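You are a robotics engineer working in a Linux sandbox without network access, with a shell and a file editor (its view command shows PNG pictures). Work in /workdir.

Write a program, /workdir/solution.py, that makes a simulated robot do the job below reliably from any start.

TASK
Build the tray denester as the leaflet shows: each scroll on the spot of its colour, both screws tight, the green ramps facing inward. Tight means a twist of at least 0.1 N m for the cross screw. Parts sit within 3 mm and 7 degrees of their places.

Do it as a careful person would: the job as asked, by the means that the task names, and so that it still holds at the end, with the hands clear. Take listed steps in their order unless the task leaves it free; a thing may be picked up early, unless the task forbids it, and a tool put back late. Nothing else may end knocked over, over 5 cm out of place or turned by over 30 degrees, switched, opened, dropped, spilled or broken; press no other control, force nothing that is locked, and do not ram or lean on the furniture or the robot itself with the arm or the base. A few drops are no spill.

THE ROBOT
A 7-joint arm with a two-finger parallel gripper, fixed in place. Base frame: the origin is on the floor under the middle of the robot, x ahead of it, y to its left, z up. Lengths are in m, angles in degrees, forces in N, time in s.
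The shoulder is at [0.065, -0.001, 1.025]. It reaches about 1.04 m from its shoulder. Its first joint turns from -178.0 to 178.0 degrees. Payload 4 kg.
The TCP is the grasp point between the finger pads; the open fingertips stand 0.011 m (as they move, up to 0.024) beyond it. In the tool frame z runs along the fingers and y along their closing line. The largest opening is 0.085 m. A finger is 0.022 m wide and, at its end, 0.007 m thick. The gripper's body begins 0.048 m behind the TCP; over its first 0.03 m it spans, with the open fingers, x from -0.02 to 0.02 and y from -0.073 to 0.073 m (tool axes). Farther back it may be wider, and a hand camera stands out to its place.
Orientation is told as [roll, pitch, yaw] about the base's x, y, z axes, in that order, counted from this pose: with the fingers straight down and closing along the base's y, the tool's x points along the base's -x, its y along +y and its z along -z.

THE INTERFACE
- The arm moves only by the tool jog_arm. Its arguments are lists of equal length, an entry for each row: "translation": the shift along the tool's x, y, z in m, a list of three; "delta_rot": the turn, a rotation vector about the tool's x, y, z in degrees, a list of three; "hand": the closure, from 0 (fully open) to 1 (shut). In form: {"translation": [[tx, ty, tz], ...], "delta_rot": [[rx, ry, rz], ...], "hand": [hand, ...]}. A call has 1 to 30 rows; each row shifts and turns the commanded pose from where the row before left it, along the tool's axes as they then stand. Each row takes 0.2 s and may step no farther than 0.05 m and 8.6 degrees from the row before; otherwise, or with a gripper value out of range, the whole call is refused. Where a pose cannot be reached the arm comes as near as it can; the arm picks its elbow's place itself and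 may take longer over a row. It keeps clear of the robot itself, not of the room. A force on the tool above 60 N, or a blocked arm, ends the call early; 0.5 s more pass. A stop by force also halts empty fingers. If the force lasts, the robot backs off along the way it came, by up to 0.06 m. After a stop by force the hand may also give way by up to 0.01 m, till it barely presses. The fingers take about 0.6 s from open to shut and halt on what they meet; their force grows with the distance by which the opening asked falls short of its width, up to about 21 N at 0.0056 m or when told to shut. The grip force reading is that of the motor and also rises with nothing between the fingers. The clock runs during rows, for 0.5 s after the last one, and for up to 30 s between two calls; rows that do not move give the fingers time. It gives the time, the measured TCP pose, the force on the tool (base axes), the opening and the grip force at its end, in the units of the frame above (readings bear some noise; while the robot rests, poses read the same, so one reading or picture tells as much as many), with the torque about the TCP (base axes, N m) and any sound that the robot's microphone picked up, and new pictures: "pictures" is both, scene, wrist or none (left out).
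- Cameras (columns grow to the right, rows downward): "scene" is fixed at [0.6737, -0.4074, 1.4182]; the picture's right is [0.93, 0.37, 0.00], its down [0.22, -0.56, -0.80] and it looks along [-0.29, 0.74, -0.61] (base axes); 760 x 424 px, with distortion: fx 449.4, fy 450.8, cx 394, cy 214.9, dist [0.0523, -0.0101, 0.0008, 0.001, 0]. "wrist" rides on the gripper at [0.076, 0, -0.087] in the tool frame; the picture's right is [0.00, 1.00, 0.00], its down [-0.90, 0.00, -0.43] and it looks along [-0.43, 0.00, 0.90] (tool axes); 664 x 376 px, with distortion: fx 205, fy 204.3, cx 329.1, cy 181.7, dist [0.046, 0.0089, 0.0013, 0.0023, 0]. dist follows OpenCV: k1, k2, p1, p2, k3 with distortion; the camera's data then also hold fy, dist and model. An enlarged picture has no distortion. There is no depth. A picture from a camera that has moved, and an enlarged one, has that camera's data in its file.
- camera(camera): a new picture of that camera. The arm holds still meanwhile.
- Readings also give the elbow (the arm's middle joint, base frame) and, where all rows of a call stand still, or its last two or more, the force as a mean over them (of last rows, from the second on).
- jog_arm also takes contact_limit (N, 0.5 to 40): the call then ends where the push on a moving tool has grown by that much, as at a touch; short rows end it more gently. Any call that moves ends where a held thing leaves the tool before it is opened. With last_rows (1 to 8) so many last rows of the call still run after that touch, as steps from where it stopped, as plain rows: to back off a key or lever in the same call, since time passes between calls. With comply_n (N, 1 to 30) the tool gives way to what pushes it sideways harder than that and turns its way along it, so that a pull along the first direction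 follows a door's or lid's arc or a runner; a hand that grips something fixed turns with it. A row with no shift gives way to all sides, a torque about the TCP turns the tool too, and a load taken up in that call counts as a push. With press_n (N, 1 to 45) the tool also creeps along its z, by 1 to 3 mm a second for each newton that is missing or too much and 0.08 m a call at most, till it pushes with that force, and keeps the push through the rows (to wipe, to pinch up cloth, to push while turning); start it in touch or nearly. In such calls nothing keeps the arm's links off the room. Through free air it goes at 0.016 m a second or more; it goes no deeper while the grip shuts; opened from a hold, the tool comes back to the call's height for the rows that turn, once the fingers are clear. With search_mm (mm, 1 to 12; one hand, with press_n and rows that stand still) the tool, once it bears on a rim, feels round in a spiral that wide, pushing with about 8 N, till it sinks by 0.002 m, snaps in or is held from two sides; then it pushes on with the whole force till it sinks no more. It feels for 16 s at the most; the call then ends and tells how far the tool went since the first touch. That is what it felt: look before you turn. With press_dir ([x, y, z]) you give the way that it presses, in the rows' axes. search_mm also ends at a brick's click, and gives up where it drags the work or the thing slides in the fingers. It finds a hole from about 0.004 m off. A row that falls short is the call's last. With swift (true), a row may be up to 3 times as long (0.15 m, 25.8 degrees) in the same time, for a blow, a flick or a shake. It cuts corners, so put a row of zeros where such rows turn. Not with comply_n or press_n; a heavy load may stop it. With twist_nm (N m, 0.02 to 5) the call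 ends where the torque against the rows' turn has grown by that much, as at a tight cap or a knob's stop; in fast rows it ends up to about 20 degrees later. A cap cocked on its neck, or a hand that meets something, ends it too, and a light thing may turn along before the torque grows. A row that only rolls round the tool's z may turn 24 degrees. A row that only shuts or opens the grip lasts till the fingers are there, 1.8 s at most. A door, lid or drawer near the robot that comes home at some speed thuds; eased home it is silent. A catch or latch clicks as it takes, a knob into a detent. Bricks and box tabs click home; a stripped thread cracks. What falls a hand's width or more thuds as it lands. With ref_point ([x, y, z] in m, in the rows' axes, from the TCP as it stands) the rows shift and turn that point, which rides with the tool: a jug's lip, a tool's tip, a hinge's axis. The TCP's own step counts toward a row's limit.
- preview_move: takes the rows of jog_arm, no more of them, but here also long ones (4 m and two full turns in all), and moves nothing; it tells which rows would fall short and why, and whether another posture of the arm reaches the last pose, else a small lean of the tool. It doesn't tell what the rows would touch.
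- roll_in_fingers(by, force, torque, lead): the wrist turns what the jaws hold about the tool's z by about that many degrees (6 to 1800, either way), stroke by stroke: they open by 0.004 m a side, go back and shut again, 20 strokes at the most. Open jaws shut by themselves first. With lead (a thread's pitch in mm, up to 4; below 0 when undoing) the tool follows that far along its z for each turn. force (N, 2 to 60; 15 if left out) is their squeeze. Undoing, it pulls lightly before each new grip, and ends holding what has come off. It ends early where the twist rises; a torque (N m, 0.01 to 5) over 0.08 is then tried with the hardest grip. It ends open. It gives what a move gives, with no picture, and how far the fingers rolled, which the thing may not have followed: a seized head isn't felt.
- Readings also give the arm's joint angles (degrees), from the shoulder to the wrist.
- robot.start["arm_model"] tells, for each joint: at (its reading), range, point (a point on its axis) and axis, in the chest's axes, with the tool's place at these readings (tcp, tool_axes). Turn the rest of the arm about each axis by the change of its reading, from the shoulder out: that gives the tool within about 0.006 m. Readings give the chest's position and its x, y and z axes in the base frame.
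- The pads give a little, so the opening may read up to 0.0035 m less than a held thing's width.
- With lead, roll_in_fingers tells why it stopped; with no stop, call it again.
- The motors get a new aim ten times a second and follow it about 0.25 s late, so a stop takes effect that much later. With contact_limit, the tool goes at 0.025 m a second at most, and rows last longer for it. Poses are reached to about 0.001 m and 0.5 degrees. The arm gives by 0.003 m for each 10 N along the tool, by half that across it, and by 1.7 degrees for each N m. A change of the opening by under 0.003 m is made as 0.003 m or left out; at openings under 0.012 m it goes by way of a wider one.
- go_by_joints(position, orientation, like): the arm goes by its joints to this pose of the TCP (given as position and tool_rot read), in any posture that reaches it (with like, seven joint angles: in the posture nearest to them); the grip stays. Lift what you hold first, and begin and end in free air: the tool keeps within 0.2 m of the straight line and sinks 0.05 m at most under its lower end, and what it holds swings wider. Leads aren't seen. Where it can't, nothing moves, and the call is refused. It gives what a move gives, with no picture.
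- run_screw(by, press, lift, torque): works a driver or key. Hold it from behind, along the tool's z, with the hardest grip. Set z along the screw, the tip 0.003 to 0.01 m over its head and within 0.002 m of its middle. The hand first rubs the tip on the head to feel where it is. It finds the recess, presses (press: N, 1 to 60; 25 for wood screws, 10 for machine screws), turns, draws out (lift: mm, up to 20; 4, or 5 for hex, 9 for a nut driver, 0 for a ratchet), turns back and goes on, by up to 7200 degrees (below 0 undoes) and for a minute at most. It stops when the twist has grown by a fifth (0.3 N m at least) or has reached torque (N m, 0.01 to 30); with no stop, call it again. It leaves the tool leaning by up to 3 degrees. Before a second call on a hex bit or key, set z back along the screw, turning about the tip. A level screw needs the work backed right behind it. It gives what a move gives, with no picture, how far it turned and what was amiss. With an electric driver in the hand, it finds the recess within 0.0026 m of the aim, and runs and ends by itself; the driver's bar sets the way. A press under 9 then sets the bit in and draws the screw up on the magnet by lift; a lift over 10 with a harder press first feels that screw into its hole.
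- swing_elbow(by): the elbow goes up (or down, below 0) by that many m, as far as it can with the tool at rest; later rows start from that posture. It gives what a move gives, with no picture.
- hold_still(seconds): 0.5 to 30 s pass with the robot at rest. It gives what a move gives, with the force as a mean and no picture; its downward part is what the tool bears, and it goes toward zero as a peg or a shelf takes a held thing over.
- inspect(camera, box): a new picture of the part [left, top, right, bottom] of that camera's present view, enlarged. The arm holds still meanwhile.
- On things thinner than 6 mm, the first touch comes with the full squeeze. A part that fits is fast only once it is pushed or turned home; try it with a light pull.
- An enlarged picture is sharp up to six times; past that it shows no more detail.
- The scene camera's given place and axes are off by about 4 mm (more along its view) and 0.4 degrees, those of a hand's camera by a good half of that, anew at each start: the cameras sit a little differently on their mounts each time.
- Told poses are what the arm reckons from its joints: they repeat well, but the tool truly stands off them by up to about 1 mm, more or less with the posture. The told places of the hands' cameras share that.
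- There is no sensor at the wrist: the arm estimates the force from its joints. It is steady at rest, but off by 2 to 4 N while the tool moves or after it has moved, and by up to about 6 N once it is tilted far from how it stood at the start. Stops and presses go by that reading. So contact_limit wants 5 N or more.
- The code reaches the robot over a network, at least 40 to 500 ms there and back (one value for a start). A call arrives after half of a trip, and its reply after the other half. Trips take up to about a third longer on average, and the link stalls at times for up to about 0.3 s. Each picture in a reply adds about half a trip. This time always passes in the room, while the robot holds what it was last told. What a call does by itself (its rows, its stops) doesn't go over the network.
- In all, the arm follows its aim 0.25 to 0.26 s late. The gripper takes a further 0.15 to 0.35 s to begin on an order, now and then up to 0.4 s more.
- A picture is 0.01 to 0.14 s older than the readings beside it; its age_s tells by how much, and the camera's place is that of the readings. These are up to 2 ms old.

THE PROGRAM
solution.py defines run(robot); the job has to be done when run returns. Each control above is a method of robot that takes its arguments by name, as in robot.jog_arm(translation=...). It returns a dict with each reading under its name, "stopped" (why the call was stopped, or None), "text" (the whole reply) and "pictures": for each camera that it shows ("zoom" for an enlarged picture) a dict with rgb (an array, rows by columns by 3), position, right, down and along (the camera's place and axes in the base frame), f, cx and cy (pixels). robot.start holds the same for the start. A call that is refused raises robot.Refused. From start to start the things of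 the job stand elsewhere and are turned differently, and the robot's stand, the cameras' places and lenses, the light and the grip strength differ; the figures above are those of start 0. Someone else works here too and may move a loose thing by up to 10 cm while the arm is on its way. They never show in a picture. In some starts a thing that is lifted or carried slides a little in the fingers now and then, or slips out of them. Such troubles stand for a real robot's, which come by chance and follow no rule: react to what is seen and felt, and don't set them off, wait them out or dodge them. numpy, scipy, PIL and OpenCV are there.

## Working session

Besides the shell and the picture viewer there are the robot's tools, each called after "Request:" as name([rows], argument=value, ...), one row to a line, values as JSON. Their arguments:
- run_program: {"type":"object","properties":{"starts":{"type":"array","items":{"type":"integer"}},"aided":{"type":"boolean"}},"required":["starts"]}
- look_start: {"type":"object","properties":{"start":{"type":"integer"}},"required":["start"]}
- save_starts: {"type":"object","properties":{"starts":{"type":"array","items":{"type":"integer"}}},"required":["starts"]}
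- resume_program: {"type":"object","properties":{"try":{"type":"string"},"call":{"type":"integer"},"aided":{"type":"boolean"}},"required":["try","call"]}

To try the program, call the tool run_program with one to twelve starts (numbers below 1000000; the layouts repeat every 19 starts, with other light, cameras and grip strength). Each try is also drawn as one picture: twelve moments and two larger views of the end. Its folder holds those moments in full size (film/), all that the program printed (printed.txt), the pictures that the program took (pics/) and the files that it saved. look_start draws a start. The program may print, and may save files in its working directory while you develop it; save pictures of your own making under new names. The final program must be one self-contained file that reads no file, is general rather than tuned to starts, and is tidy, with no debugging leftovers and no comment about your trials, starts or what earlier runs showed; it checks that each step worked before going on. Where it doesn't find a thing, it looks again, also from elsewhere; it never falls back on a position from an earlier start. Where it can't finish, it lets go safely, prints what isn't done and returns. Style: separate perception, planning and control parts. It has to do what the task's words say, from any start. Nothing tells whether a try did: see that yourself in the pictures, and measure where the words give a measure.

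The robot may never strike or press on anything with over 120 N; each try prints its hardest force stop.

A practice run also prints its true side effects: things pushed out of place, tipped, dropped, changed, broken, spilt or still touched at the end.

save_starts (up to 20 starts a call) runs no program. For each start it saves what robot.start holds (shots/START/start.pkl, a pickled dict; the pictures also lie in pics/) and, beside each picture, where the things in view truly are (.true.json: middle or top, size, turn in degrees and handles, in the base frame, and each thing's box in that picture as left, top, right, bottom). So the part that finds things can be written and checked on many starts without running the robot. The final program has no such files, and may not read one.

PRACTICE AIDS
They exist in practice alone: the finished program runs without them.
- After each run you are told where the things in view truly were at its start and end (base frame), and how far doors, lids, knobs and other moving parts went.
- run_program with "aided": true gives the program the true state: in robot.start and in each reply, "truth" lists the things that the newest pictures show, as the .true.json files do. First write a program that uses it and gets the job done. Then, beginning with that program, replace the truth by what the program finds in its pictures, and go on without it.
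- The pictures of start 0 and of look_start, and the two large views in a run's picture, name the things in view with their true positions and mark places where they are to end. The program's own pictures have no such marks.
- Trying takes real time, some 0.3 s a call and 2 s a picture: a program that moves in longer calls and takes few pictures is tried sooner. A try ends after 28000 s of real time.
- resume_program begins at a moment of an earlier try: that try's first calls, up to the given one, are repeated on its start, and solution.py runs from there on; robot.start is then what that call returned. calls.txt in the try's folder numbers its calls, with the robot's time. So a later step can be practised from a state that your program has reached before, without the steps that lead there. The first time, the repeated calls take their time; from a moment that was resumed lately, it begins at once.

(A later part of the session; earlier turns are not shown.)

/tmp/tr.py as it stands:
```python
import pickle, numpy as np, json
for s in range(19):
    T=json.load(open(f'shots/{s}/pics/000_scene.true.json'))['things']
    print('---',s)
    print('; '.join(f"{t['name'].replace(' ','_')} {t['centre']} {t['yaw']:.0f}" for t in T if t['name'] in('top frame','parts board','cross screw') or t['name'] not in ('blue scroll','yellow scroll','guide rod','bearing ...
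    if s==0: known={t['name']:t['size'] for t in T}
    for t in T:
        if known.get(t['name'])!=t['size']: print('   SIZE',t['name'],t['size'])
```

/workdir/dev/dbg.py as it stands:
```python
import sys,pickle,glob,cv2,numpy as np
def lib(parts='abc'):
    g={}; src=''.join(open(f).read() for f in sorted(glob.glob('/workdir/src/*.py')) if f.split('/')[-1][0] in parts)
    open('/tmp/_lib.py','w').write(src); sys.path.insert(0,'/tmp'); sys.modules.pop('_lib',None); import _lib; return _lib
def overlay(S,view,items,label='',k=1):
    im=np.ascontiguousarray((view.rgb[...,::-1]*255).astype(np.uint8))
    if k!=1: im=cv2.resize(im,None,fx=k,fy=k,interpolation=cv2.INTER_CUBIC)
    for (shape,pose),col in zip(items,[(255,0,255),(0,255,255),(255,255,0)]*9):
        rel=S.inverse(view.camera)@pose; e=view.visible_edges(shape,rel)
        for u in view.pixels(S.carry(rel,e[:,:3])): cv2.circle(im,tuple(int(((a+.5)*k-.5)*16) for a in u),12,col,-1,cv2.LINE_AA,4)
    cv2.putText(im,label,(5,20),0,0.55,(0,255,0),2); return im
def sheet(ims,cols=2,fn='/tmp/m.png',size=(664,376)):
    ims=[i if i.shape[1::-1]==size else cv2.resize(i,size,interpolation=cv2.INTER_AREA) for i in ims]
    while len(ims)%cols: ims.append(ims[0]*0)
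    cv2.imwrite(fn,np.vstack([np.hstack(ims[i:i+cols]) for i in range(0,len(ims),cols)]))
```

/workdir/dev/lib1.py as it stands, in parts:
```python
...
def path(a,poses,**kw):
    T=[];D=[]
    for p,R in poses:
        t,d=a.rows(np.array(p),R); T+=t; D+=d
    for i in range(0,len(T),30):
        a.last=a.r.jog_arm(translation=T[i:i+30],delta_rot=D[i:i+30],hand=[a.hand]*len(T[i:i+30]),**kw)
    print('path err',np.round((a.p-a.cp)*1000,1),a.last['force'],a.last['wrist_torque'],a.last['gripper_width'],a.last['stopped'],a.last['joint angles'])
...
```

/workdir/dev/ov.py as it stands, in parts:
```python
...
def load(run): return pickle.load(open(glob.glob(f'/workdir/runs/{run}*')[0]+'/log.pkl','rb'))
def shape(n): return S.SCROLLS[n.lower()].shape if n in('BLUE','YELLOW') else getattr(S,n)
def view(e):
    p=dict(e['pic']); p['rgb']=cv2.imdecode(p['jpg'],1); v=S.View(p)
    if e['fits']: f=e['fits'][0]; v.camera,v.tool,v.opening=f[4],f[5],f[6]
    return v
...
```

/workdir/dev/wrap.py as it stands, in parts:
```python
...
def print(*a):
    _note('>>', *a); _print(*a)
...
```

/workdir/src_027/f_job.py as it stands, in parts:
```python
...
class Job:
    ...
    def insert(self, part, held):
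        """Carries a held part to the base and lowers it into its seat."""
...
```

```bash
cd /workdir; cat dev/ov.py; cat dev/replay.py; sed -n 40,75p runs/031_start47/log.txt | cut -c1-200
```

```text
import sys,glob; sys.path.insert(0,'/workdir/dev')
from dbg import *
S=lib("abc")
def load(run): return pickle.load(open(glob.glob(f'/workdir/runs/{run}*')[0]+'/log.pkl','rb'))
def shape(n): return S.SCROLLS[n.lower()].shape if n in('BLUE','YELLOW') else getattr(S,n)
def view(e):
    p=dict(e['pic']); p['rgb']=cv2.imdecode(p['jpg'],1); v=S.View(p)
    if e['fits']: f=e['fits'][0]; v.camera,v.tool,v.opening=f[4],f[5],f[6]
    return v
if __name__=='__main__':
    L=load(sys.argv[1]); ims=[]
    for i in sys.argv[3:]:
        e=L[int(i.rstrip('r'))]; v=view(e); f=max(e['fits'],key=lambda f:f[2]) if e['fits'] and i[-1]!='r' else None
        ims.append(overlay(S,v,[(shape(f[0]),f[1])] if f else [],i+(' %.2f'%f[2] if f else '')))
    c=int(sys.argv[2]); sheet(ims,c,size={1:(664,376),2:(664,376),3:(560,317)}.get(c,(440,249)))
import sys,glob,time,pickle,cv2,numpy as np; sys.path.insert(0,'/workdir/dev')
from dbg import lib,overlay,sheet
S=lib('abcd')
from _lib import *
_L={}
def load(run):
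    if run not in _L: _L.clear(); _L[run]=pickle.load(open(f'/workdir/runs/{run}/log.pkl','rb'))
    return _L[run]
def case(run,i):
    """i: index of the first of three pictures"""
    L=load(run); r=L[i+2]['rec']; views=[]
    for e,(cam,tool,op) in zip(L[i:i+3],r['views']):
        p=dict(e['pic']); p['rgb']=cv2.imdecode(p['jpg'],1); v=View(p); v.camera,v.tool,v.opening=cam,tool,op; views.append(v)
    w=Workplace(); w.base,w.leaflet,hp,ps=r['state']
    for h,p in zip(w.holders,hp): h.pose=p
    for p,(rest,placed,near) in zip(w.parts+[w.driver],ps): p.rest,p.placed,p.last_near=rest,placed,near
    part=[p for p in w.parts+[w.driver] if p.kind.name==r['kind'] and p.last_near is not None][0]
    key=r['kind'].split()[-1]; T={}
    for e in L[i:i+3]:
        for t in e['truth'] or []:
            if key in t['name'] and (key!='scroll' or r['kind'] in t['name']): T[tuple(t['centre'])]=t
    known=[carry(w.pose_of(p),p.kind.whole.middle[None])[0] for p in w.parts if p.kind is part.kind and p is not part and (p.placed or p.at_rest)]
    T=[t for c,t in T.items() if all(length(1000*np.array(c)-k)>12 for k in known)]
    return views,w,part,r,T
def cases(run):
    return [i-2 for i,e in enumerate(load(run)) if 'rec' in e]
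def runs(): return sorted(p.split('/')[-1] for p in glob.glob('/workdir/runs/03[0-9]_*'))
def show(run,i,poses,fn='/tmp/m.png'):
    views,w,part,r,T=case(run,i)
    return [overlay(S,v,[(part.kind.astray.likenesses[-1],p) for p in poses],f'{run[-2:]} {i+k}') for k,v in enumerate(views)]
if __name__=='__main__':
    import collections
    for run in runs():
        c=collections.Counter()
        for i in cases(run):
            r=load(run)[i+2]['rec']; c[r['kind'].split()[-1]]+=1
        print(run,dict(c))
== PART 1 yellow scroll call 42
43 t83  open_to<find [530.1, 346.3, 854.8] [-0.1, 0.0, -9.8] w48.5 F [-1.5, -1.1, 0.4] j [0, 71, 0, 62, 134]   
44 t88  go<travel [169.8, 427.5, 982.1] [-0.2, 0.1, -104.4] w48.5 F [-1.9, -1.0, 1.2] j [17, 92, -7, 66, 7]   
   fit sight BOARD pic 15 sup 0.89 d [0.7, -4.2, -0.0, 0.0, 0.0, 0.0] at [175.5, 451.9, 740.0]
46 t90  open_to<pick [169.7, 427.5, 982.1] [-0.2, 0.1, -104.4] w48.5 F [-1.9, -0.9, 1.1] j [17, 92, -7, 66, 7]   
47 t95  go<travel [166.7, 403.7, 862.0] [0.1, -0.1, -18.6] w48.5 F [-1.0, 0.1, 1.5] j [0, 107, 0, 44, 85]   
   fit look_at YELLOW pic 16 sup 0.94 d [1.8, -0.2, 0.0, -0.1, 0.0, -0.0] at [167.8, 403.0, 760.0]
49 t97  go<move [167.9, 403.1, 828.3] [-0.1, 0.2, -18.5] w48.5 F [-2.0, -0.2, 0.6] j [0, 109, 0, 38, 86]   
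50 t100  feel<grasp [167.8, 402.8, 791.7] [-0.1, 0.3, -18.6] w48.5 F [-2.5, -1.4, 1.3] j [0, 111, 0, 32, 86]   
51 t102  open_to<close_on [167.9, 402.9, 792.0] [-0.1, 0.3, -18.6] w35.3 F [-2.5, -1.4, 1.5] j [0, 111, 0, 33, 86]   
52 t104  go<move [167.6, 403.5, 810.3] [0.0, 0.3, -18.6] w35.6 F [-1.9, -0.3, 0.9] j [0, 110, 0, 35, 86]   
53 t108  go<travel [288.3, 319.0, 849.9] [0.1, 0.2, -13.1] w35.3 F [-1.7, -0.6, 0.5] j [-1, 113, 0, 40, 111]   
54 t112  go<travel [474.3, 402.1, 829.2] [0.1, 0.0, -10.4] w35.3 F [0.3, -0.9, 1.5] j [-2, 74, 2, 57, 124]   
   fit look_at_held None pic 17 sup 0.19 d [0.3, 0.4, 0.3, 0.0, -0.0, 0.0] at [474.1, 402.7, 796.9]
   fit look_at_held None pic 17 sup 0.26 d [-0.9, -0.2, 4.4, -0.3, -3.5, -0.0] at [476.4, 401.9, 792.8]
   fit seat_offset BASE pic 17 sup 0.27 d [-0.6, 0.5, 0.0, -0.0, 0.0, 0.0] at [455.7, 329.8, 770.0]
56 t113  go<move [476.1, 401.9, 824.5] [0.3, -0.2, -10.5] w35.3 F [3.1, -1.3, 9.4] j [-2, 74, 2, 56, 124]   
57 t114  go<move [476.3, 402.1, 824.4] [0.1, 0.1, -10.5] w35.3 F [4.7, -3.9, 18.6] j [-2, 74, 2, 57, 124]   
58 t115  go<move [476.1, 402.2, 824.2] [0.2, -0.4, -10.1] w35.3 F [6.4, -4.8, 27.4] j [-2, 74, 2, 56, 124]   
>> The yellow scroll: the arm doesn't get there.
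   Tz -0.04
60 t119  go<move [466.9, 403.0, 845.4] [-0.5, 0.8, -9.5] w35.3 F [-1.2, -0.3, 0.8] j [-2, 73, 1, 60, 125]   
61 t123  go<travel [239.6, 326.8, 850.6] [-0.6, 0.5, -13.9] w35.3 F [-0.8, 0.7, 0.5] j [-1, 115, 0, 39, 104]   
62 t127  go<travel [168.2, 403.4, 826.8] [-0.3, 0.4, -18.5] w35.3 F [-1.5, 0.1, 1.0] j [0, 109, 0, 38, 87]   
63 t130  feel<set_down [168.5, 404.1, 806.9] [-0.2, 0.5, -18.5] w35.3 F [-1.8, -1.4, 2.0] j [-1, 110, 0, 35, 86] STOP stopped in row 9: the force on the tool changed by as much as was asked; the comma
64 t131  open_to<release [168.4, 404.1, 806.8] [-0.2, 0.5, -18.5] w43.9 F [-1.6, -1.3, 1.7] j [-1, 110, 0, 35, 86]   
65 t133  go<move [168.4, 403.2, 861.8] [-0.2, 0.5, -18.5] w43.9 F [-1.4, 0.2, 0.1] j [-2, 107, 0, 44, 86]   
66 t135  open_to<search [168.3, 403.3, 861.6] [-0.2, 0.5, -18.9] w85.1 F [-1.7, -0.7, 0.0] j [-1, 107, 0, 44, 85]   
67 t140  go<travel [169.3, 428.6, 982.6] [0.0, 0.1, -104.4] w85.1 F [-1.2, 0.0, 0.9] j [16, 92, -6, 66, 6]   
   fit sight BOARD pic 18 sup 0.90 d [0.5, -4.4, -0.0, 0.0, 0.0, 0.0] at [175.2, 451.9, 740.0]
70 t148  go<travel [558.2, -2.8, 983.7] [0.1, -0.2, 179.6] w85.1 F [-1.6, -0.4, 0.8] j [44, 81, -22, 75, 19]   
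71 t150 swing_elbow lift_elbow<travel<stand_back [558.1, -3.0, 984.0] [0.1, -0.1, 179.5] w85.1 F [-1.4, -1.6, 0.8] j [23, 80, -11, 72, 9]   
   fit sight BOARD pic 20 sup 0.91 d [0.7, -1.7, -0.0, 0.0, -0.0, 0.8] at [598.1, 7.3, 740.0]
   fit sight BOARD pic 20 sup 0.34 d [-10.9, 5.6, -0.0, 0.0, -0.0, 8.7] at [724.1, -51.0, 740.0]
74 t159  go<travel [330.1, 606.7, 982.4] [0.2, 0.2, -113.9] w85.1 F [-0.1, -0.5, 0.5] j [1, 27, 0, 96, 0]   
   fit sight FRAME pic 22 sup 1.00 d [-1.4, -0.7, -0.0, -0.0, -0.0, 0.3] at [346.9, 642.9, 752.0]
```

```bash
cd /workdir; cat > dev/pics.py <<'EOF'
"""pics.py COLS run:idx[r] ... -> /tmp/m.png"""
import sys; sys.path.insert(0,'/workdir/dev')
from ov import *
ims=[]; C={}
for a in sys.argv[2:]:
    run,i=a.split(':')
    if '_' not in run: run='031_start'+run
    if run not in C: C[run]=load(run)
    e=C[run][int(i.rstrip('r'))]; v=view(e); f=max(e['fits'][:2],key=lambda f:f[2]) if e['fits'] and i[-1]!='r' else None
    ims.append(overlay(S,v,[(shape(f[0]),f[1])] if f and f[0] else [],a+(' %.2f'%f[2] if f else '')))
    for t in e['truth'] or []:
        if e['fits'] and np.linalg.norm(1000*np.array(t['centre'])-1000*np.array(e['position']))<60: print(a,t['name'],t['centre'],t.get('size'),'tcp',e['position'])
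c=int(sys.argv[1]); sheet(ims,c,size={1:(664,376),2:(664,376),3:(560,317)}.get(c,(440,249)))
EOF
python dev/pics.py 2 47:17r 47:13r 44:102 48:212 48:228 48:244
```

```text
47:17r yellow scroll [0.467, 0.403, 0.807] [0.036, 0.036, 0.048] tcp [0.4743, 0.4021, 0.8292]
47:13r blue scroll [0.529, 0.346, 0.82] [0.036, 0.036, 0.048] tcp [0.53, 0.346, 0.8293]
44:102 end guide [0.488, 0.37, 0.817] [0.024, 0.04, 0.066] tcp [0.4917, 0.3658, 0.8657]
48:212 end guide [0.402, 0.382, 0.84] [0.024, 0.04, 0.066] tcp [0.3968, 0.3876, 0.861]
48:228 end guide [0.401, 0.383, 0.839] [0.024, 0.04, 0.066] tcp [0.3959, 0.3885, 0.8601]
48:244 end guide [0.402, 0.384, 0.839] [0.024, 0.04, 0.066] tcp [0.3965, 0.3904, 0.8608]
```

View /tmp/m.png

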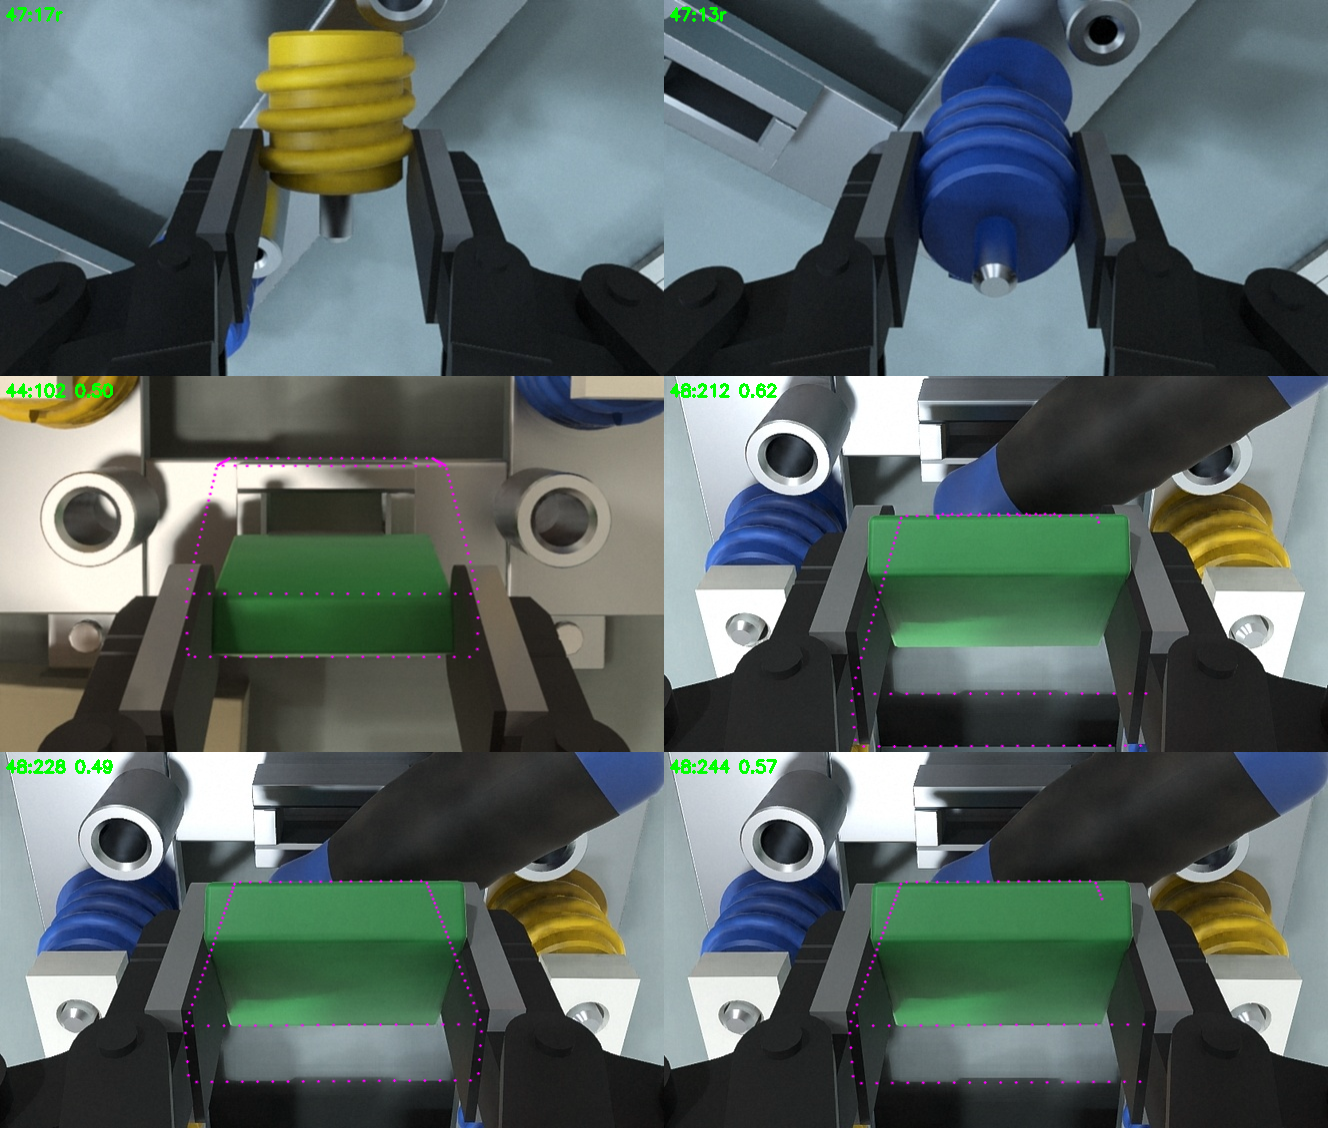

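```bash
cd /workdir; awk '/== PART 15/{f=1} /== PART 8/{f=0} f' runs/031_start48/log.txt | grep -v "Tz\|fit sight\|stand_back\|drive<" | cut -c1-210 | grep -n -B4 -A3 ">>\|PLAN" | head -150
```

```text
52-230 t576  go<move [499.7, 373.8, 998.9] [-0.3, 0.7, -10.0] w31.5 F [1.3, 1.6, 0.6] j [-17, 57, 11, 84, 123]   
53-231 t578  feel<drive [499.6, 373.4, 989.3] [0.2, 0.3, -9.5] w31.5 F [-0.1, 0.8, -0.8] j [-17, 59, 11, 81, 123] STOP stopped in row 6: the force on the tool changed by as much as was asked; the commanded pose no
54-245 t597  go<move [504.7, 372.9, 999.0] [0.1, 0.4, 148.9] w31.5 F [1.3, 1.1, -0.9] j [26, 58, -16, 84, -60]   
55-246 t600  go<swing [450.2, 306.4, 1000.1] [0.0, 0.1, -100.9] w0.0 F [-0.4, -1.2, 2.0] j [1, 78, 0, 73, 41] STOP stopped in row 16: the held thing left the tool; the commanded pose is now the measured one  
56:>> The driver: it has slipped from the fingers.
57-248 t604  go<move [449.4, 306.2, 1040.4] [0.0, 0.1, -100.9] w0.0 F [1.9, -0.9, -0.7] j [1, 73, 0, 80, 41]   
58-249 t605  open_to<search [449.4, 306.2, 1040.4] [0.0, 0.1, -100.9] w84.9 F [1.8, -0.8, -0.9] j [1, 73, 0, 80, 41]   
59-250 t610  go<travel [119.1, 449.1, 982.9] [0.0, -0.1, -97.4] w84.9 F [0.0, 2.0, -0.9] j [-8, 89, 3, 67, -3]   
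--
114-318 t817  go<swing [400.1, 292.5, 1003.2] [1.0, 2.4, -10.7] w34.7 F [0.6, 0.5, -0.2] j [-7, 87, 0, 71, 128]   
115-319 t818  go<move [400.2, 292.5, 1002.8] [1.0, 2.4, -10.7] w34.7 F [0.7, 0.5, -0.2] j [-7, 87, 0, 71, 128]   
116-320 t818  go<move [398.8, 291.5, 1003.5] [1.0, 2.4, -10.7] w34.7 F [0.9, 0.6, -1.1] j [-7, 87, 0, 71, 128]   
117-321 t820  feel<drive [399.0, 291.8, 997.5] [0.9, 2.4, -10.8] w34.7 F [0.9, -0.7, -1.3] j [-7, 88, 0, 70, 128] STOP stopped in row 5: the force on the tool changed by as much as was asked; the commanded pose now
118:>> The driver: the robot refused a move: row 1 steps farther than a row can; nothing moved.
119-324 t824  go<move [399.6, 291.7, 1032.9] [1.0, 2.4, -10.7] w34.7 F [1.9, -2.0, 0.5] j [-7, 83, 0, 76, 128]   
120-325 t826  go<swing [414.2, 379.8, 1001.2] [0.4, -0.1, -44.8] w34.7 F [1.2, -0.4, 1.3] j [-1, 73, 0, 75, 87]   
121-326 t828  go<move [414.0, 379.1, 945.4] [0.2, -0.2, -44.8] w34.7 F [1.1, 0.1, -0.3] j [0, 80, 0, 66, 88]   
122-327 t829  go<move [399.9, 394.0, 945.7] [-0.1, 0.1, -44.8] w34.7 F [2.9, -0.8, 1.0] j [0, 79, 0, 67, 86]   
123-328 t834  swing_driver<use_driver [369.1, 424.0, 938.5] [-0.2, 58.5, -45.3] w29.2 F [-1.3, 2.0, 1.4] j [-22, 82, -40, 73, 125]   
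124:>> The driver: it has slipped from the fingers.
125-330 t837  feel<recover [370.5, 423.0, 930.4] [-0.3, 58.0, -45.4] w29.2 F [-0.3, 1.5, 3.1] j [-22, 82, -40, 72, 125] STOP stopped in row 5: the force on the tool changed by as much as was asked; the commanded po
126-331 t839  open_to<recover [370.5, 423.0, 930.4] [-0.3, 58.0, -45.4] w42.8 F [0.0, 1.7, 3.0] j [-22, 82, -40, 72, 125]   
127-332 t841  go<move [370.2, 423.0, 970.7] [-0.2, 57.9, -45.4] w42.8 F [-0.1, 0.6, 0.9] j [-23, 81, -40, 75, 121]   
--
262-582 t1559  go<move [405.2, 384.1, 929.2] [-0.1, -0.1, -44.8] w33.1 F [3.2, -0.4, -0.6] j [8, 82, -5, 64, 91]   
263-583 t1564  swing_driver<use_driver [377.6, 412.0, 915.1] [0.6, 58.0, -44.2] w32.9 F [2.6, 4.8, 3.4] j [-14, 82, -44, 75, 131]   
264-584 t1566  go<move [377.1, 411.3, 976.6] [-0.7, 57.8, -45.5] w32.0 F [0.1, 0.9, 0.4] j [-15, 80, -44, 80, 124]   
265-585 t1569  go<travel [438.3, 326.4, 917.7] [-35.5, 29.7, -100.0] w0.0 F [0.0, 0.4, 2.6] j [0, 78, -39, 82, 87] STOP stopped in row 12: the held thing left the tool; the commanded pose is now the measured one  
266:>> The driver: it has slipped from the fingers.
267-587 t1572  go<move [438.0, 326.2, 957.2] [-35.4, 29.6, -99.9] w0.0 F [2.1, 0.2, 1.3] j [0, 76, -38, 86, 83]   
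268-588 t1573  open_to<search [438.2, 326.2, 957.4] [-35.4, 29.6, -99.9] w84.9 F [2.1, 0.0, 1.3] j [0, 76, -38, 86, 83]   
269-589 t1578  go<travel [118.7, 449.2, 983.6] [0.1, 0.1, -97.3] w84.9 F [0.1, 1.2, 0.3] j [1, 89, 0, 67, 0]   
--
320-667 t1973  go<travel [495.6, 27.7, 954.4] [0.1, 0.2, 75.9] w84.9 F [1.3, 2.5, 0.2] j [28, 96, -12, 62, -95]   
321-669 t1978  go<travel [568.6, 97.7, 954.0] [-0.1, -0.1, -169.1] w84.9 F [1.9, 1.4, 1.2] j [1, 79, 0, 68, 0]   
322-671 t1983  go<travel [474.5, 134.9, 954.1] [0.0, 0.0, -53.9] w84.9 F [1.7, 1.3, 2.3] j [-28, 95, 13, 62, 95]   
323-   REC driver pic 137 r62 0.38 [573, 136, 761] ax[0.76, 0.62, 0.2] off267 ; 0.35 [513, 89, 759] ax[-0.79, -0.59, 0.17] off282
324:   PLAN driver none base-rel [108, 97, -30, 0, -86, 0]
325:>> The driver: the fingers can't get at it.
326-674 t2002  go<move [474.5, 134.9, 994.2] [0.0, 0.0, -53.9] w84.9 F [0.8, 1.2, 0.3] j [-29, 91, 11, 69, 97]   
327-675 t2003  open_to<search [474.5, 134.8, 994.2] [-0.1, 0.0, -53.9] w84.9 F [0.8, 1.5, 0.5] j [-29, 91, 11, 69, 97]   
328-676 t2008  go<travel [118.0, 448.2, 982.6] [0.2, 0.1, -97.3] w84.9 F [2.0, -1.1, 1.4] j [-31, 89, 14, 68, -12]   
--
370-741 t2309  go<travel [373.4, 190.5, 954.2] [0.0, 0.0, 104.8] w84.9 F [1.2, 1.2, -0.2] j [8, 108, -2, 57, -103]   
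371-743 t2314  go<travel [403.9, 287.3, 953.8] [0.0, 0.2, -140.1] w84.9 F [1.6, 1.1, 1.3] j [-15, 93, 7, 62, -6]   
372-745 t2319  go<travel [303.6, 274.3, 954.0] [-0.1, 0.0, -25.2] w84.9 F [1.8, 1.7, 1.4] j [-46, 107, 16, 59, 89]   
373-   REC driver pic 166 r140 0.31 [339, 135, 766] ax[0.7, -0.72, -0.05] off236 ; 0.27 [322, 150, 763] ax[0.69, -0.72, -0.08] off229
374:   PLAN driver home w32/45 lean0 base-rel [-337, 153, -2, 117, -21, 115]
375-748 t2349  open_to<retrieve [303.6, 274.3, 954.0] [-0.1, 0.0, -25.2] w44.9 F [0.4, -0.1, 0.1] j [-35, 107, 11, 58, 94]   
376-749 t2353  go<travel [395.2, 520.5, 822.1] [-0.2, -0.1, -65.5] w44.9 F [-0.4, 0.8, 2.0] j [-19, 62, 17, 64, 47]   
377-750 t2354  go<move [396.6, 520.6, 813.8] [-0.2, -0.1, -65.5] w44.9 F [-0.7, -0.1, 3.2] j [-19, 62, 17, 64, 47]   
378-751 t2357  feel<grasp [395.8, 520.3, 776.6] [-0.2, -0.1, -65.5] w44.9 F [0.5, 0.1, 2.6] j [-18, 64, 18, 59, 46]   
379-752 t2359  open_to<close_on [395.9, 520.6, 777.1] [0.1, 0.3, -65.5] w0.0 F [1.4, 0.4, 1.8] j [-18, 64, 18, 58, 46]   
380-753 t2360  open_to<grasp [395.9, 520.5, 777.0] [0.1, 0.3, -65.5] w44.9 F [1.4, 0.5, 2.0] j [-18, 64, 18, 58, 46]   
381:>> The driver: the fingers didn't close on it.
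382-755 t2363  go<move [396.4, 521.0, 817.7] [0.1, 0.3, -65.5] w44.9 F [2.0, -0.7, 2.1] j [-19, 63, 17, 63, 47]   
383-756 t2365  open_to<search [396.2, 520.5, 817.2] [-0.1, 0.1, -65.5] w84.9 F [1.7, -0.6, 1.7] j [-19, 62, 17, 64, 47]   
384-757 t2369  go<travel [118.6, 449.7, 983.2] [0.0, 0.1, -97.3] w84.9 F [0.3, 1.1, -0.6] j [-16, 89, 7, 67, -6]   
--
446-848 t2851  go<travel [425.4, 380.5, 953.7] [0.0, -0.4, 117.2] w84.9 F [-0.1, 0.6, 0.9] j [33, 78, -20, 71, -92]   
447-850 t2856  go<travel [435.0, 481.6, 954.6] [0.0, 0.0, -127.8] w84.9 F [0.6, 1.3, 0.2] j [5, 54, -4, 80, 2]   
448-852 t2861  go<travel [339.2, 447.7, 954.8] [0.3, -0.1, -12.7] w84.9 F [1.3, 1.5, 2.4] j [-22, 76, 13, 70, 99]   
449-   REC driver pic 207 r62 0.37 [353, 388, 757] ax[-0.72, -0.69, 0.03] off84 ; 0.37 [338, 370, 752] ax[-0.73, -0.68, 0.1] off94
450:>> The driver isn't back in its place.
```

```bash
cd /workdir; python dev/tr.py driver 031_start48 031_start44 | cut -c1-1800; sed -n '/^29[0-9] t/,/^331 t/p' runs/031_start48/log.txt | grep -v Tz | cut -c1-190 | head -60
```

```text
##### 031_start48
== PART 15 driver call 171
    !!it has slipped from the fing | p55r140 0.78 [416,381,800] z-0.04 off4 | p58r62 0.80 [416,382,800] z-0.03 off3 | !!the robot refused a move | !!it has slipped from the fing | p68r140 0.35 [252,415,760] z0.2 off165 | p71r140 0.39 [352,632,768] z-0.2 off221 | p74r140  | p77r140 0.51 [571,351,751] z0.14 off227 | p80r62 0.46 [529,394,748] z0.07 off184 | p83r62 0.36 [523,404,777] z0.34 off161 | p86r140 0.36 [144,342,768] z-0.05 off-1 | p89r140 0.36 [481,334,810] z0.5 off205 | p92r140 0.80 [292,380,752] z0.05 off5 | p95r62 0.83 [291,380,751] z0.06 off3 | !!it has slipped from the fing | p107r140 0.37 [445,378,799] z0.56 off34 | p110r140 0.44 [527,394,779] z0.42 off-1 |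 p113r62 0.33 [479,443,752] z0.12 off114 | p116r62 0.44 [529,393,746] z0.06 off124 | p119r140 0.35 [354,609,774] z0.22 off265 | p122r140 0.47 [533,106,758] z0.2 off274 | p125r62 0.36 [506,81,758] z0.13 off288 | p128r140 0.33 [134,361,770] z0.12 off288 | p131r140 0.50 [576,140,756] z0.15 off266 | p134r62 0.38 [514,87,755] z0.03 off285 | p137r62 0.38 [573,136,761] z0.2 off267 | PLAN driver none [108,97,-30,0,-86,0] | !!the fingers can't get at it. | p142r140 0.34 [527,400,772] z0.33 off117 | p145r140 0.16 [615,453,764] z0.28 off-1 | p148r140 0.48 [341,647,770] z0.04 off-1 | p151r62 0.42 [368,583,766] z-0.01 off-1 | p154r140 0.23 [604,317,788] z0.51 off-1 | p157r140 0.39 [325,356,748] z0.04 off106 | p160r140 0.42 [519,93,761] z0.21 off280 | p163r62 0.36 [515,90,756] z0.16 off282 | p166r140 0.31 [339,135,766] z-0.05 off2
##### 031_start44
== PART 15 driver call 234
    !!it has slipped from the fing | p70r140 0.79 [609,371,764] z-0.13 off5 | p73r62 0.80 [609,371,763] z-0.14 off5 | PLAN driver home w32/45 lean9 [77,76,7,-132,-7,-115] | set | p78r140 0.81 [647,357,752] z0.06 off3 | p81r62 0.83 [647,357,750] z0.05 off5 | set
290 t747  go<swing [407.0, 288.3, 1003.8] [0.7, 1.0, -11.3] w33.1 F [0.1, -0.5, -0.4] j [-9, 87, 2, 70, 127]   
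291 t747  go<move [406.9, 288.6, 1003.9] [0.8, 1.0, -11.4] w33.1 F [0.1, -0.5, -0.6] j [-9, 87, 2, 70, 126]   
292 t749  feel<drive [407.5, 288.6, 992.1] [0.8, 0.9, -10.9] w33.1 F [-1.1, -0.2, 0.6] j [-9, 88, 2, 68, 127] STOP stopped in row 6: the force on the tool changed by as much as was asked; th
293 t750  drive<<genexpr> [407.9, 288.9, 992.0] [0.7, 0.9, -10.9] w33.1 F [-1.6, -0.6, 9.5] j [-9, 88, 2, 69, 127]   
294 t759  drive<<genexpr> [408.7, 278.0, 987.3] [0.9, 1.0, 89.3] w35.2 F [0.8, 1.7, 0.6] j [49, 90, -20, 73, -109]   
295 t761  go<move [408.5, 278.4, 1003.8] [0.9, 0.9, 89.4] w35.2 F [1.6, -0.6, -0.5] j [49, 88, -19, 75, -109]   
296 t765  go<swing [407.4, 283.4, 1003.4] [-0.5, -0.6, -137.1] w33.6 F [2.0, 0.1, 1.2] j [17, 88, -7, 71, 10]   
297 t769  go<swing [407.1, 288.2, 1003.4] [0.4, 1.0, -10.8] w33.6 F [0.2, 0.4, -2.1] j [-8, 87, 2, 71, 127]   
298 t770  go<move [407.0, 288.1, 1003.6] [0.4, 1.0, -10.9] w33.6 F [0.0, 0.4, -2.1] j [-8, 87, 2, 71, 127]   
299 t772  feel<drive [407.2, 288.9, 990.4] [1.0, 0.8, -10.9] w33.6 F [0.7, 1.4, 1.8] j [-8, 89, 2, 68, 127] STOP stopped in row 6: the force on the tool changed by as much as was asked; the 
300 t772  drive<<genexpr> [407.3, 288.9, 990.1] [1.1, 0.7, -10.9] w33.6 F [-0.3, 1.9, 10.0] j [-8, 89, 2, 68, 127]   
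301 t779  drive<<genexpr> [410.8, 279.0, 990.3] [-0.8, 0.8, 89.4] w33.6 F [4.4, 0.8, 10.9] j [50, 91, -20, 71, -109]   
302 t781  go<move [408.7, 278.7, 1003.5] [0.3, 0.9, 89.4] w33.6 F [-0.9, -0.9, 0.9] j [50, 89, -20, 75, -109]   
303 t785  go<swing [407.1, 284.4, 1002.8] [-0.4, -0.6, -137.0] w33.6 F [1.0, 0.8, 0.4] j [19, 88, -8, 71, 11]   
304 t789  go<swing [407.4, 289.5, 1003.9] [0.6, 1.1, -10.8] w33.6 F [0.9, -0.9, 1.2] j [-7, 86, 1, 71, 127]   
305 t790  go<move [406.9, 288.5, 1003.2] [0.5, 1.1, -10.9] w33.6 F [1.3, -0.1, 1.4] j [-7, 87, 1, 71, 127]   
306 t792  feel<drive [406.4, 289.4, 990.4] [0.5, 1.1, -10.9] w33.6 F [0.7, -0.4, 3.6] j [-7, 88, 2, 69, 127]   
307 t793  drive<<genexpr> [406.6, 289.6, 990.4] [0.5, 1.1, -10.9] w33.6 F [0.5, -0.8, 7.6] j [-7, 88, 2, 69, 127]   
308 t800  drive<<genexpr> [407.8, 278.3, 985.8] [0.8, 1.2, 89.1] w35.2 F [2.7, -0.2, 0.6] j [53, 90, -22, 73, -107]   
309 t802  go<move [407.7, 279.2, 1003.9] [0.7, 0.9, 89.3] w35.2 F [0.3, -0.6, -1.9] j [53, 88, -21, 76, -108]   
310 t806  go<swing [415.3, 279.6, 1005.7] [-0.6, -0.1, -154.2] w35.2 F [2.4, 0.4, 0.3] j [24, 87, -10, 72, -2]   
311 t810  go<swing [422.3, 278.9, 1007.0] [0.4, 1.2, -45.1] w35.2 F [2.4, -0.4, 0.6] j [2, 86, -2, 71, 99]   
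   fit look_at_tip BIT pic 64 sup 0.73 d [12.6, -2.8, -0.0, 0.0, -0.0, -0.0] at [429.7, 261.2, 829.7]
313 t811  go<move [417.8, 285.6, 1005.3] [1.1, 2.5, -45.0] w35.2 F [3.3, 0.7, 0.2] j [1, 87, -3, 70, 99]   
314 t812  go<move [417.2, 284.6, 1003.7] [1.1, 2.6, -45.0] w35.2 F [2.1, 1.9, 0.5] j [1, 87, -3, 70, 100]   
315 t814  feel<gauge [418.0, 285.0, 991.0] [1.1, 2.6, -45.0] w34.7 F [1.4, 1.5, 1.6] j [1, 88, -3, 68, 100] STOP stopped in row 8: the force on the tool changed by as much as was asked; the 
   fit look_at_tip BIT pic 65 sup 0.64 d [-0.6, 0.2, -0.0, 0.0, -0.0, 0.0] at [423.6, 272.4, 814.9]
   fit gauge SCREW pic 65 sup 0.90 d [0.1, 0.4, 0.0, -0.0, -0.0, -0.0] at [411.3, 283.8, 800.4]
317 t815  go<move [417.8, 285.1, 1005.3] [1.1, 2.6, -44.9] w34.7 F [2.4, 0.0, -0.3] j [1, 87, -3, 70, 99]   
318 t817  go<swing [400.1, 292.5, 1003.2] [1.0, 2.4, -10.7] w34.7 F [0.6, 0.5, -0.2] j [-7, 87, 0, 71, 128]   
319 t818  go<move [400.2, 292.5, 1002.8] [1.0, 2.4, -10.7] w34.7 F [0.7, 0.5, -0.2] j [-7, 87, 0, 71, 128]   
320 t818  go<move [398.8, 291.5, 1003.5] [1.0, 2.4, -10.7] w34.7 F [0.9, 0.6, -1.1] j [-7, 87, 0, 71, 128]   
321 t820  feel<drive [399.0, 291.8, 997.5] [0.9, 2.4, -10.8] w34.7 F [0.9, -0.7, -1.3] j [-7, 88, 0, 70, 128] STOP stopped in row 5: the force on the tool changed by as much as was asked; th
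322 t821  drive<<genexpr> [399.0, 292.1, 997.4] [0.8, 2.2, -10.7] w34.7 F [-0.1, -1.3, 7.9] j [-7, 88, 0, 70, 128]   
>> The driver: the robot refused a move: row 1 steps farther than a row can; nothing moved.
324 t824  go<move [399.6, 291.7, 1032.9] [1.0, 2.4, -10.7] w34.7 F [1.9, -2.0, 0.5] j [-7, 83, 0, 76, 128]   
325 t826  go<swing [414.2, 379.8, 1001.2] [0.4, -0.1, -44.8] w34.7 F [1.2, -0.4, 1.3] j [-1, 73, 0, 75, 87]   
326 t828  go<move [414.0, 379.1, 945.4] [0.2, -0.2, -44.8] w34.7 F [1.1, 0.1, -0.3] j [0, 80, 0, 66, 88]   
327 t829  go<move [399.9, 394.0, 945.7] [-0.1, 0.1, -44.8] w34.7 F [2.9, -0.8, 1.0] j [0, 79, 0, 67, 86]   
328 t834  swing_driver<use_driver [369.1, 424.0, 938.5] [-0.2, 58.5, -45.3] w29.2 F [-1.3, 2.0, 1.4] j [-22, 82, -40, 73, 125]   
>> The driver: it has slipped from the fingers.
330 t837  feel<recover [370.5, 423.0, 930.4] [-0.3, 58.0, -45.4] w29.2 F [-0.3, 1.5, 3.1] j [-22, 82, -40, 72, 125] STOP stopped in row 5: the force on the tool changed by as much as was ask
331 t839  open_to<recover [370.5, 423.0, 930.4] [-0.3, 58.0, -45.4] w42.8 F [0.0, 1.7, 3.0] j [-22, 82, -40, 72, 125]   
```

```bash
cd /workdir; sed -n '/^26[5-9] t/,/^290 t/p' runs/031_start48/log.txt | grep -v Tz | cut -c1-190 | head -60; python dev/pics.py 3 48:55r 48:56r 48:57r 48:61 48:62 48:63 48:64 48:65 48:107r 48:108r 48:109r 48:68r
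```

```text
265 t678  go<travel [438.6, 325.7, 954.5] [-0.1, 0.0, 111.8] w84.9 F [0.2, 0.1, 1.0] j [27, 84, -15, 68, -96]   
267 t683  go<travel [457.0, 424.4, 955.0] [0.3, -0.1, -133.2] w84.9 F [2.2, -1.0, 2.1] j [0, 63, 0, 75, 0]   
269 t688  go<travel [359.9, 400.0, 955.0] [0.0, -0.1, -18.0] w84.9 F [0.7, 2.4, 0.5] j [-28, 82, 16, 68, 95]   
   REC driver pic 58 r62 0.80 [416, 382, 800] ax[-0.12, 0.99, -0.03] off3 ; 0.80 [416, 381, 800] ax[-0.13, 0.99, -0.03] off3
271 t711  open_to<pick [359.9, 400.0, 955.0] [0.0, -0.1, -18.0] w44.9 F [0.9, 2.3, 0.4] j [-28, 82, 16, 68, 95]   
272 t715  go<travel [404.9, 438.5, 885.5] [15.1, -10.9, -84.6] w44.9 F [1.3, 1.3, 0.7] j [-5, 78, 25, 62, 21]   
   fit look_at DRIVER pic 61 sup 0.54 d [-0.2, 0.4, 0.2, -0.0, -0.0, -0.0] at [428.9, 281.0, 803.2]
274 t716  go<move [405.0, 438.7, 851.8] [15.1, -11.0, -84.6] w44.9 F [1.4, -1.0, -1.1] j [-4, 80, 25, 58, 20]   
275 t719  feel<grasp [405.3, 438.9, 816.6] [15.1, -11.0, -84.6] w44.9 F [2.5, 0.3, 1.4] j [-4, 81, 26, 54, 18]   
276 t721  open_to<close_on [405.3, 439.0, 816.7] [15.1, -10.9, -84.6] w33.6 F [2.7, 0.4, 1.7] j [-4, 81, 26, 54, 18]   
277 t722  go<move [405.7, 438.9, 835.1] [15.1, -10.9, -84.6] w33.6 F [2.6, 0.6, -1.1] j [-4, 81, 26, 56, 19]   
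278 t727  go<travel [450.7, 334.2, 977.8] [-0.3, 53.6, -45.2] w33.6 F [-0.7, -0.1, -1.9] j [-50, 68, -10, 81, 105]   
279 t729 swing_elbow lift_elbow<travel<swing_driver [450.6, 334.2, 977.9] [-0.2, 53.6, -45.2] w33.6 F [-0.6, 0.7, 0.6] j [-19, 69, -33, 88, 121]   
280 t731  go<move [451.1, 334.6, 922.6] [-0.3, 53.7, -45.2] w33.6 F [0.6, 0.2, -0.5] j [-17, 72, -33, 83, 126]   
281 t732  go<move [465.6, 319.9, 922.4] [0.4, 54.1, -44.7] w33.6 F [1.1, 2.2, 1.3] j [-17, 69, -32, 85, 127]   
282 t738  swing_driver<use_driver [494.5, 290.6, 948.5] [0.0, -0.5, -45.1] w33.1 F [0.8, -0.3, -0.2] j [0, 78, 0, 67, 100]   
283 t739  go<move [494.2, 291.8, 1010.0] [-0.2, 0.0, -45.1] w33.1 F [1.5, -0.5, 1.9] j [0, 71, 0, 78, 100]   
284 t740  go<swing [425.7, 272.1, 1005.1] [0.4, -0.2, -44.6] w33.1 F [3.0, -0.2, -0.6] j [-2, 87, 1, 70, 97]   
   fit look_at_tip BIT pic 62 sup 0.67 d [9.8, -2.7, -0.0, 0.0, 0.0, 0.0] at [429.3, 262.3, 828.9]
286 t742  go<move [422.5, 277.5, 1003.6] [0.6, 1.0, -45.0] w33.1 F [2.6, 0.3, 0.4] j [-2, 87, 0, 70, 97]   
287 t744  feel<gauge [423.2, 277.7, 991.9] [0.6, 0.9, -45.0] w33.1 F [1.3, 0.9, 0.6] j [0, 88, 0, 68, 98] STOP stopped in row 7: the force on the tool changed by as much as was asked; the co
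   fit look_at_tip BIT pic 63 sup 0.43 d [-2.9, -0.1, -0.0, 0.0, -0.0, 0.0] at [422.7, 272.8, 815.0]
   fit gauge SCREW pic 63 sup 0.95 d [0.6, 0.4, 0.0, 0.0, -0.0, -0.0] at [411.7, 283.5, 800.4]
289 t745  go<move [422.1, 278.1, 1006.3] [0.7, 1.0, -45.0] w33.1 F [1.8, 0.1, -1.9] j [-1, 86, 0, 70, 98]   
290 t747  go<swing [407.0, 288.3, 1003.8] [0.7, 1.0, -11.3] w33.1 F [0.1, -0.5, -0.4] j [-9, 87, 2, 70, 127]   
```

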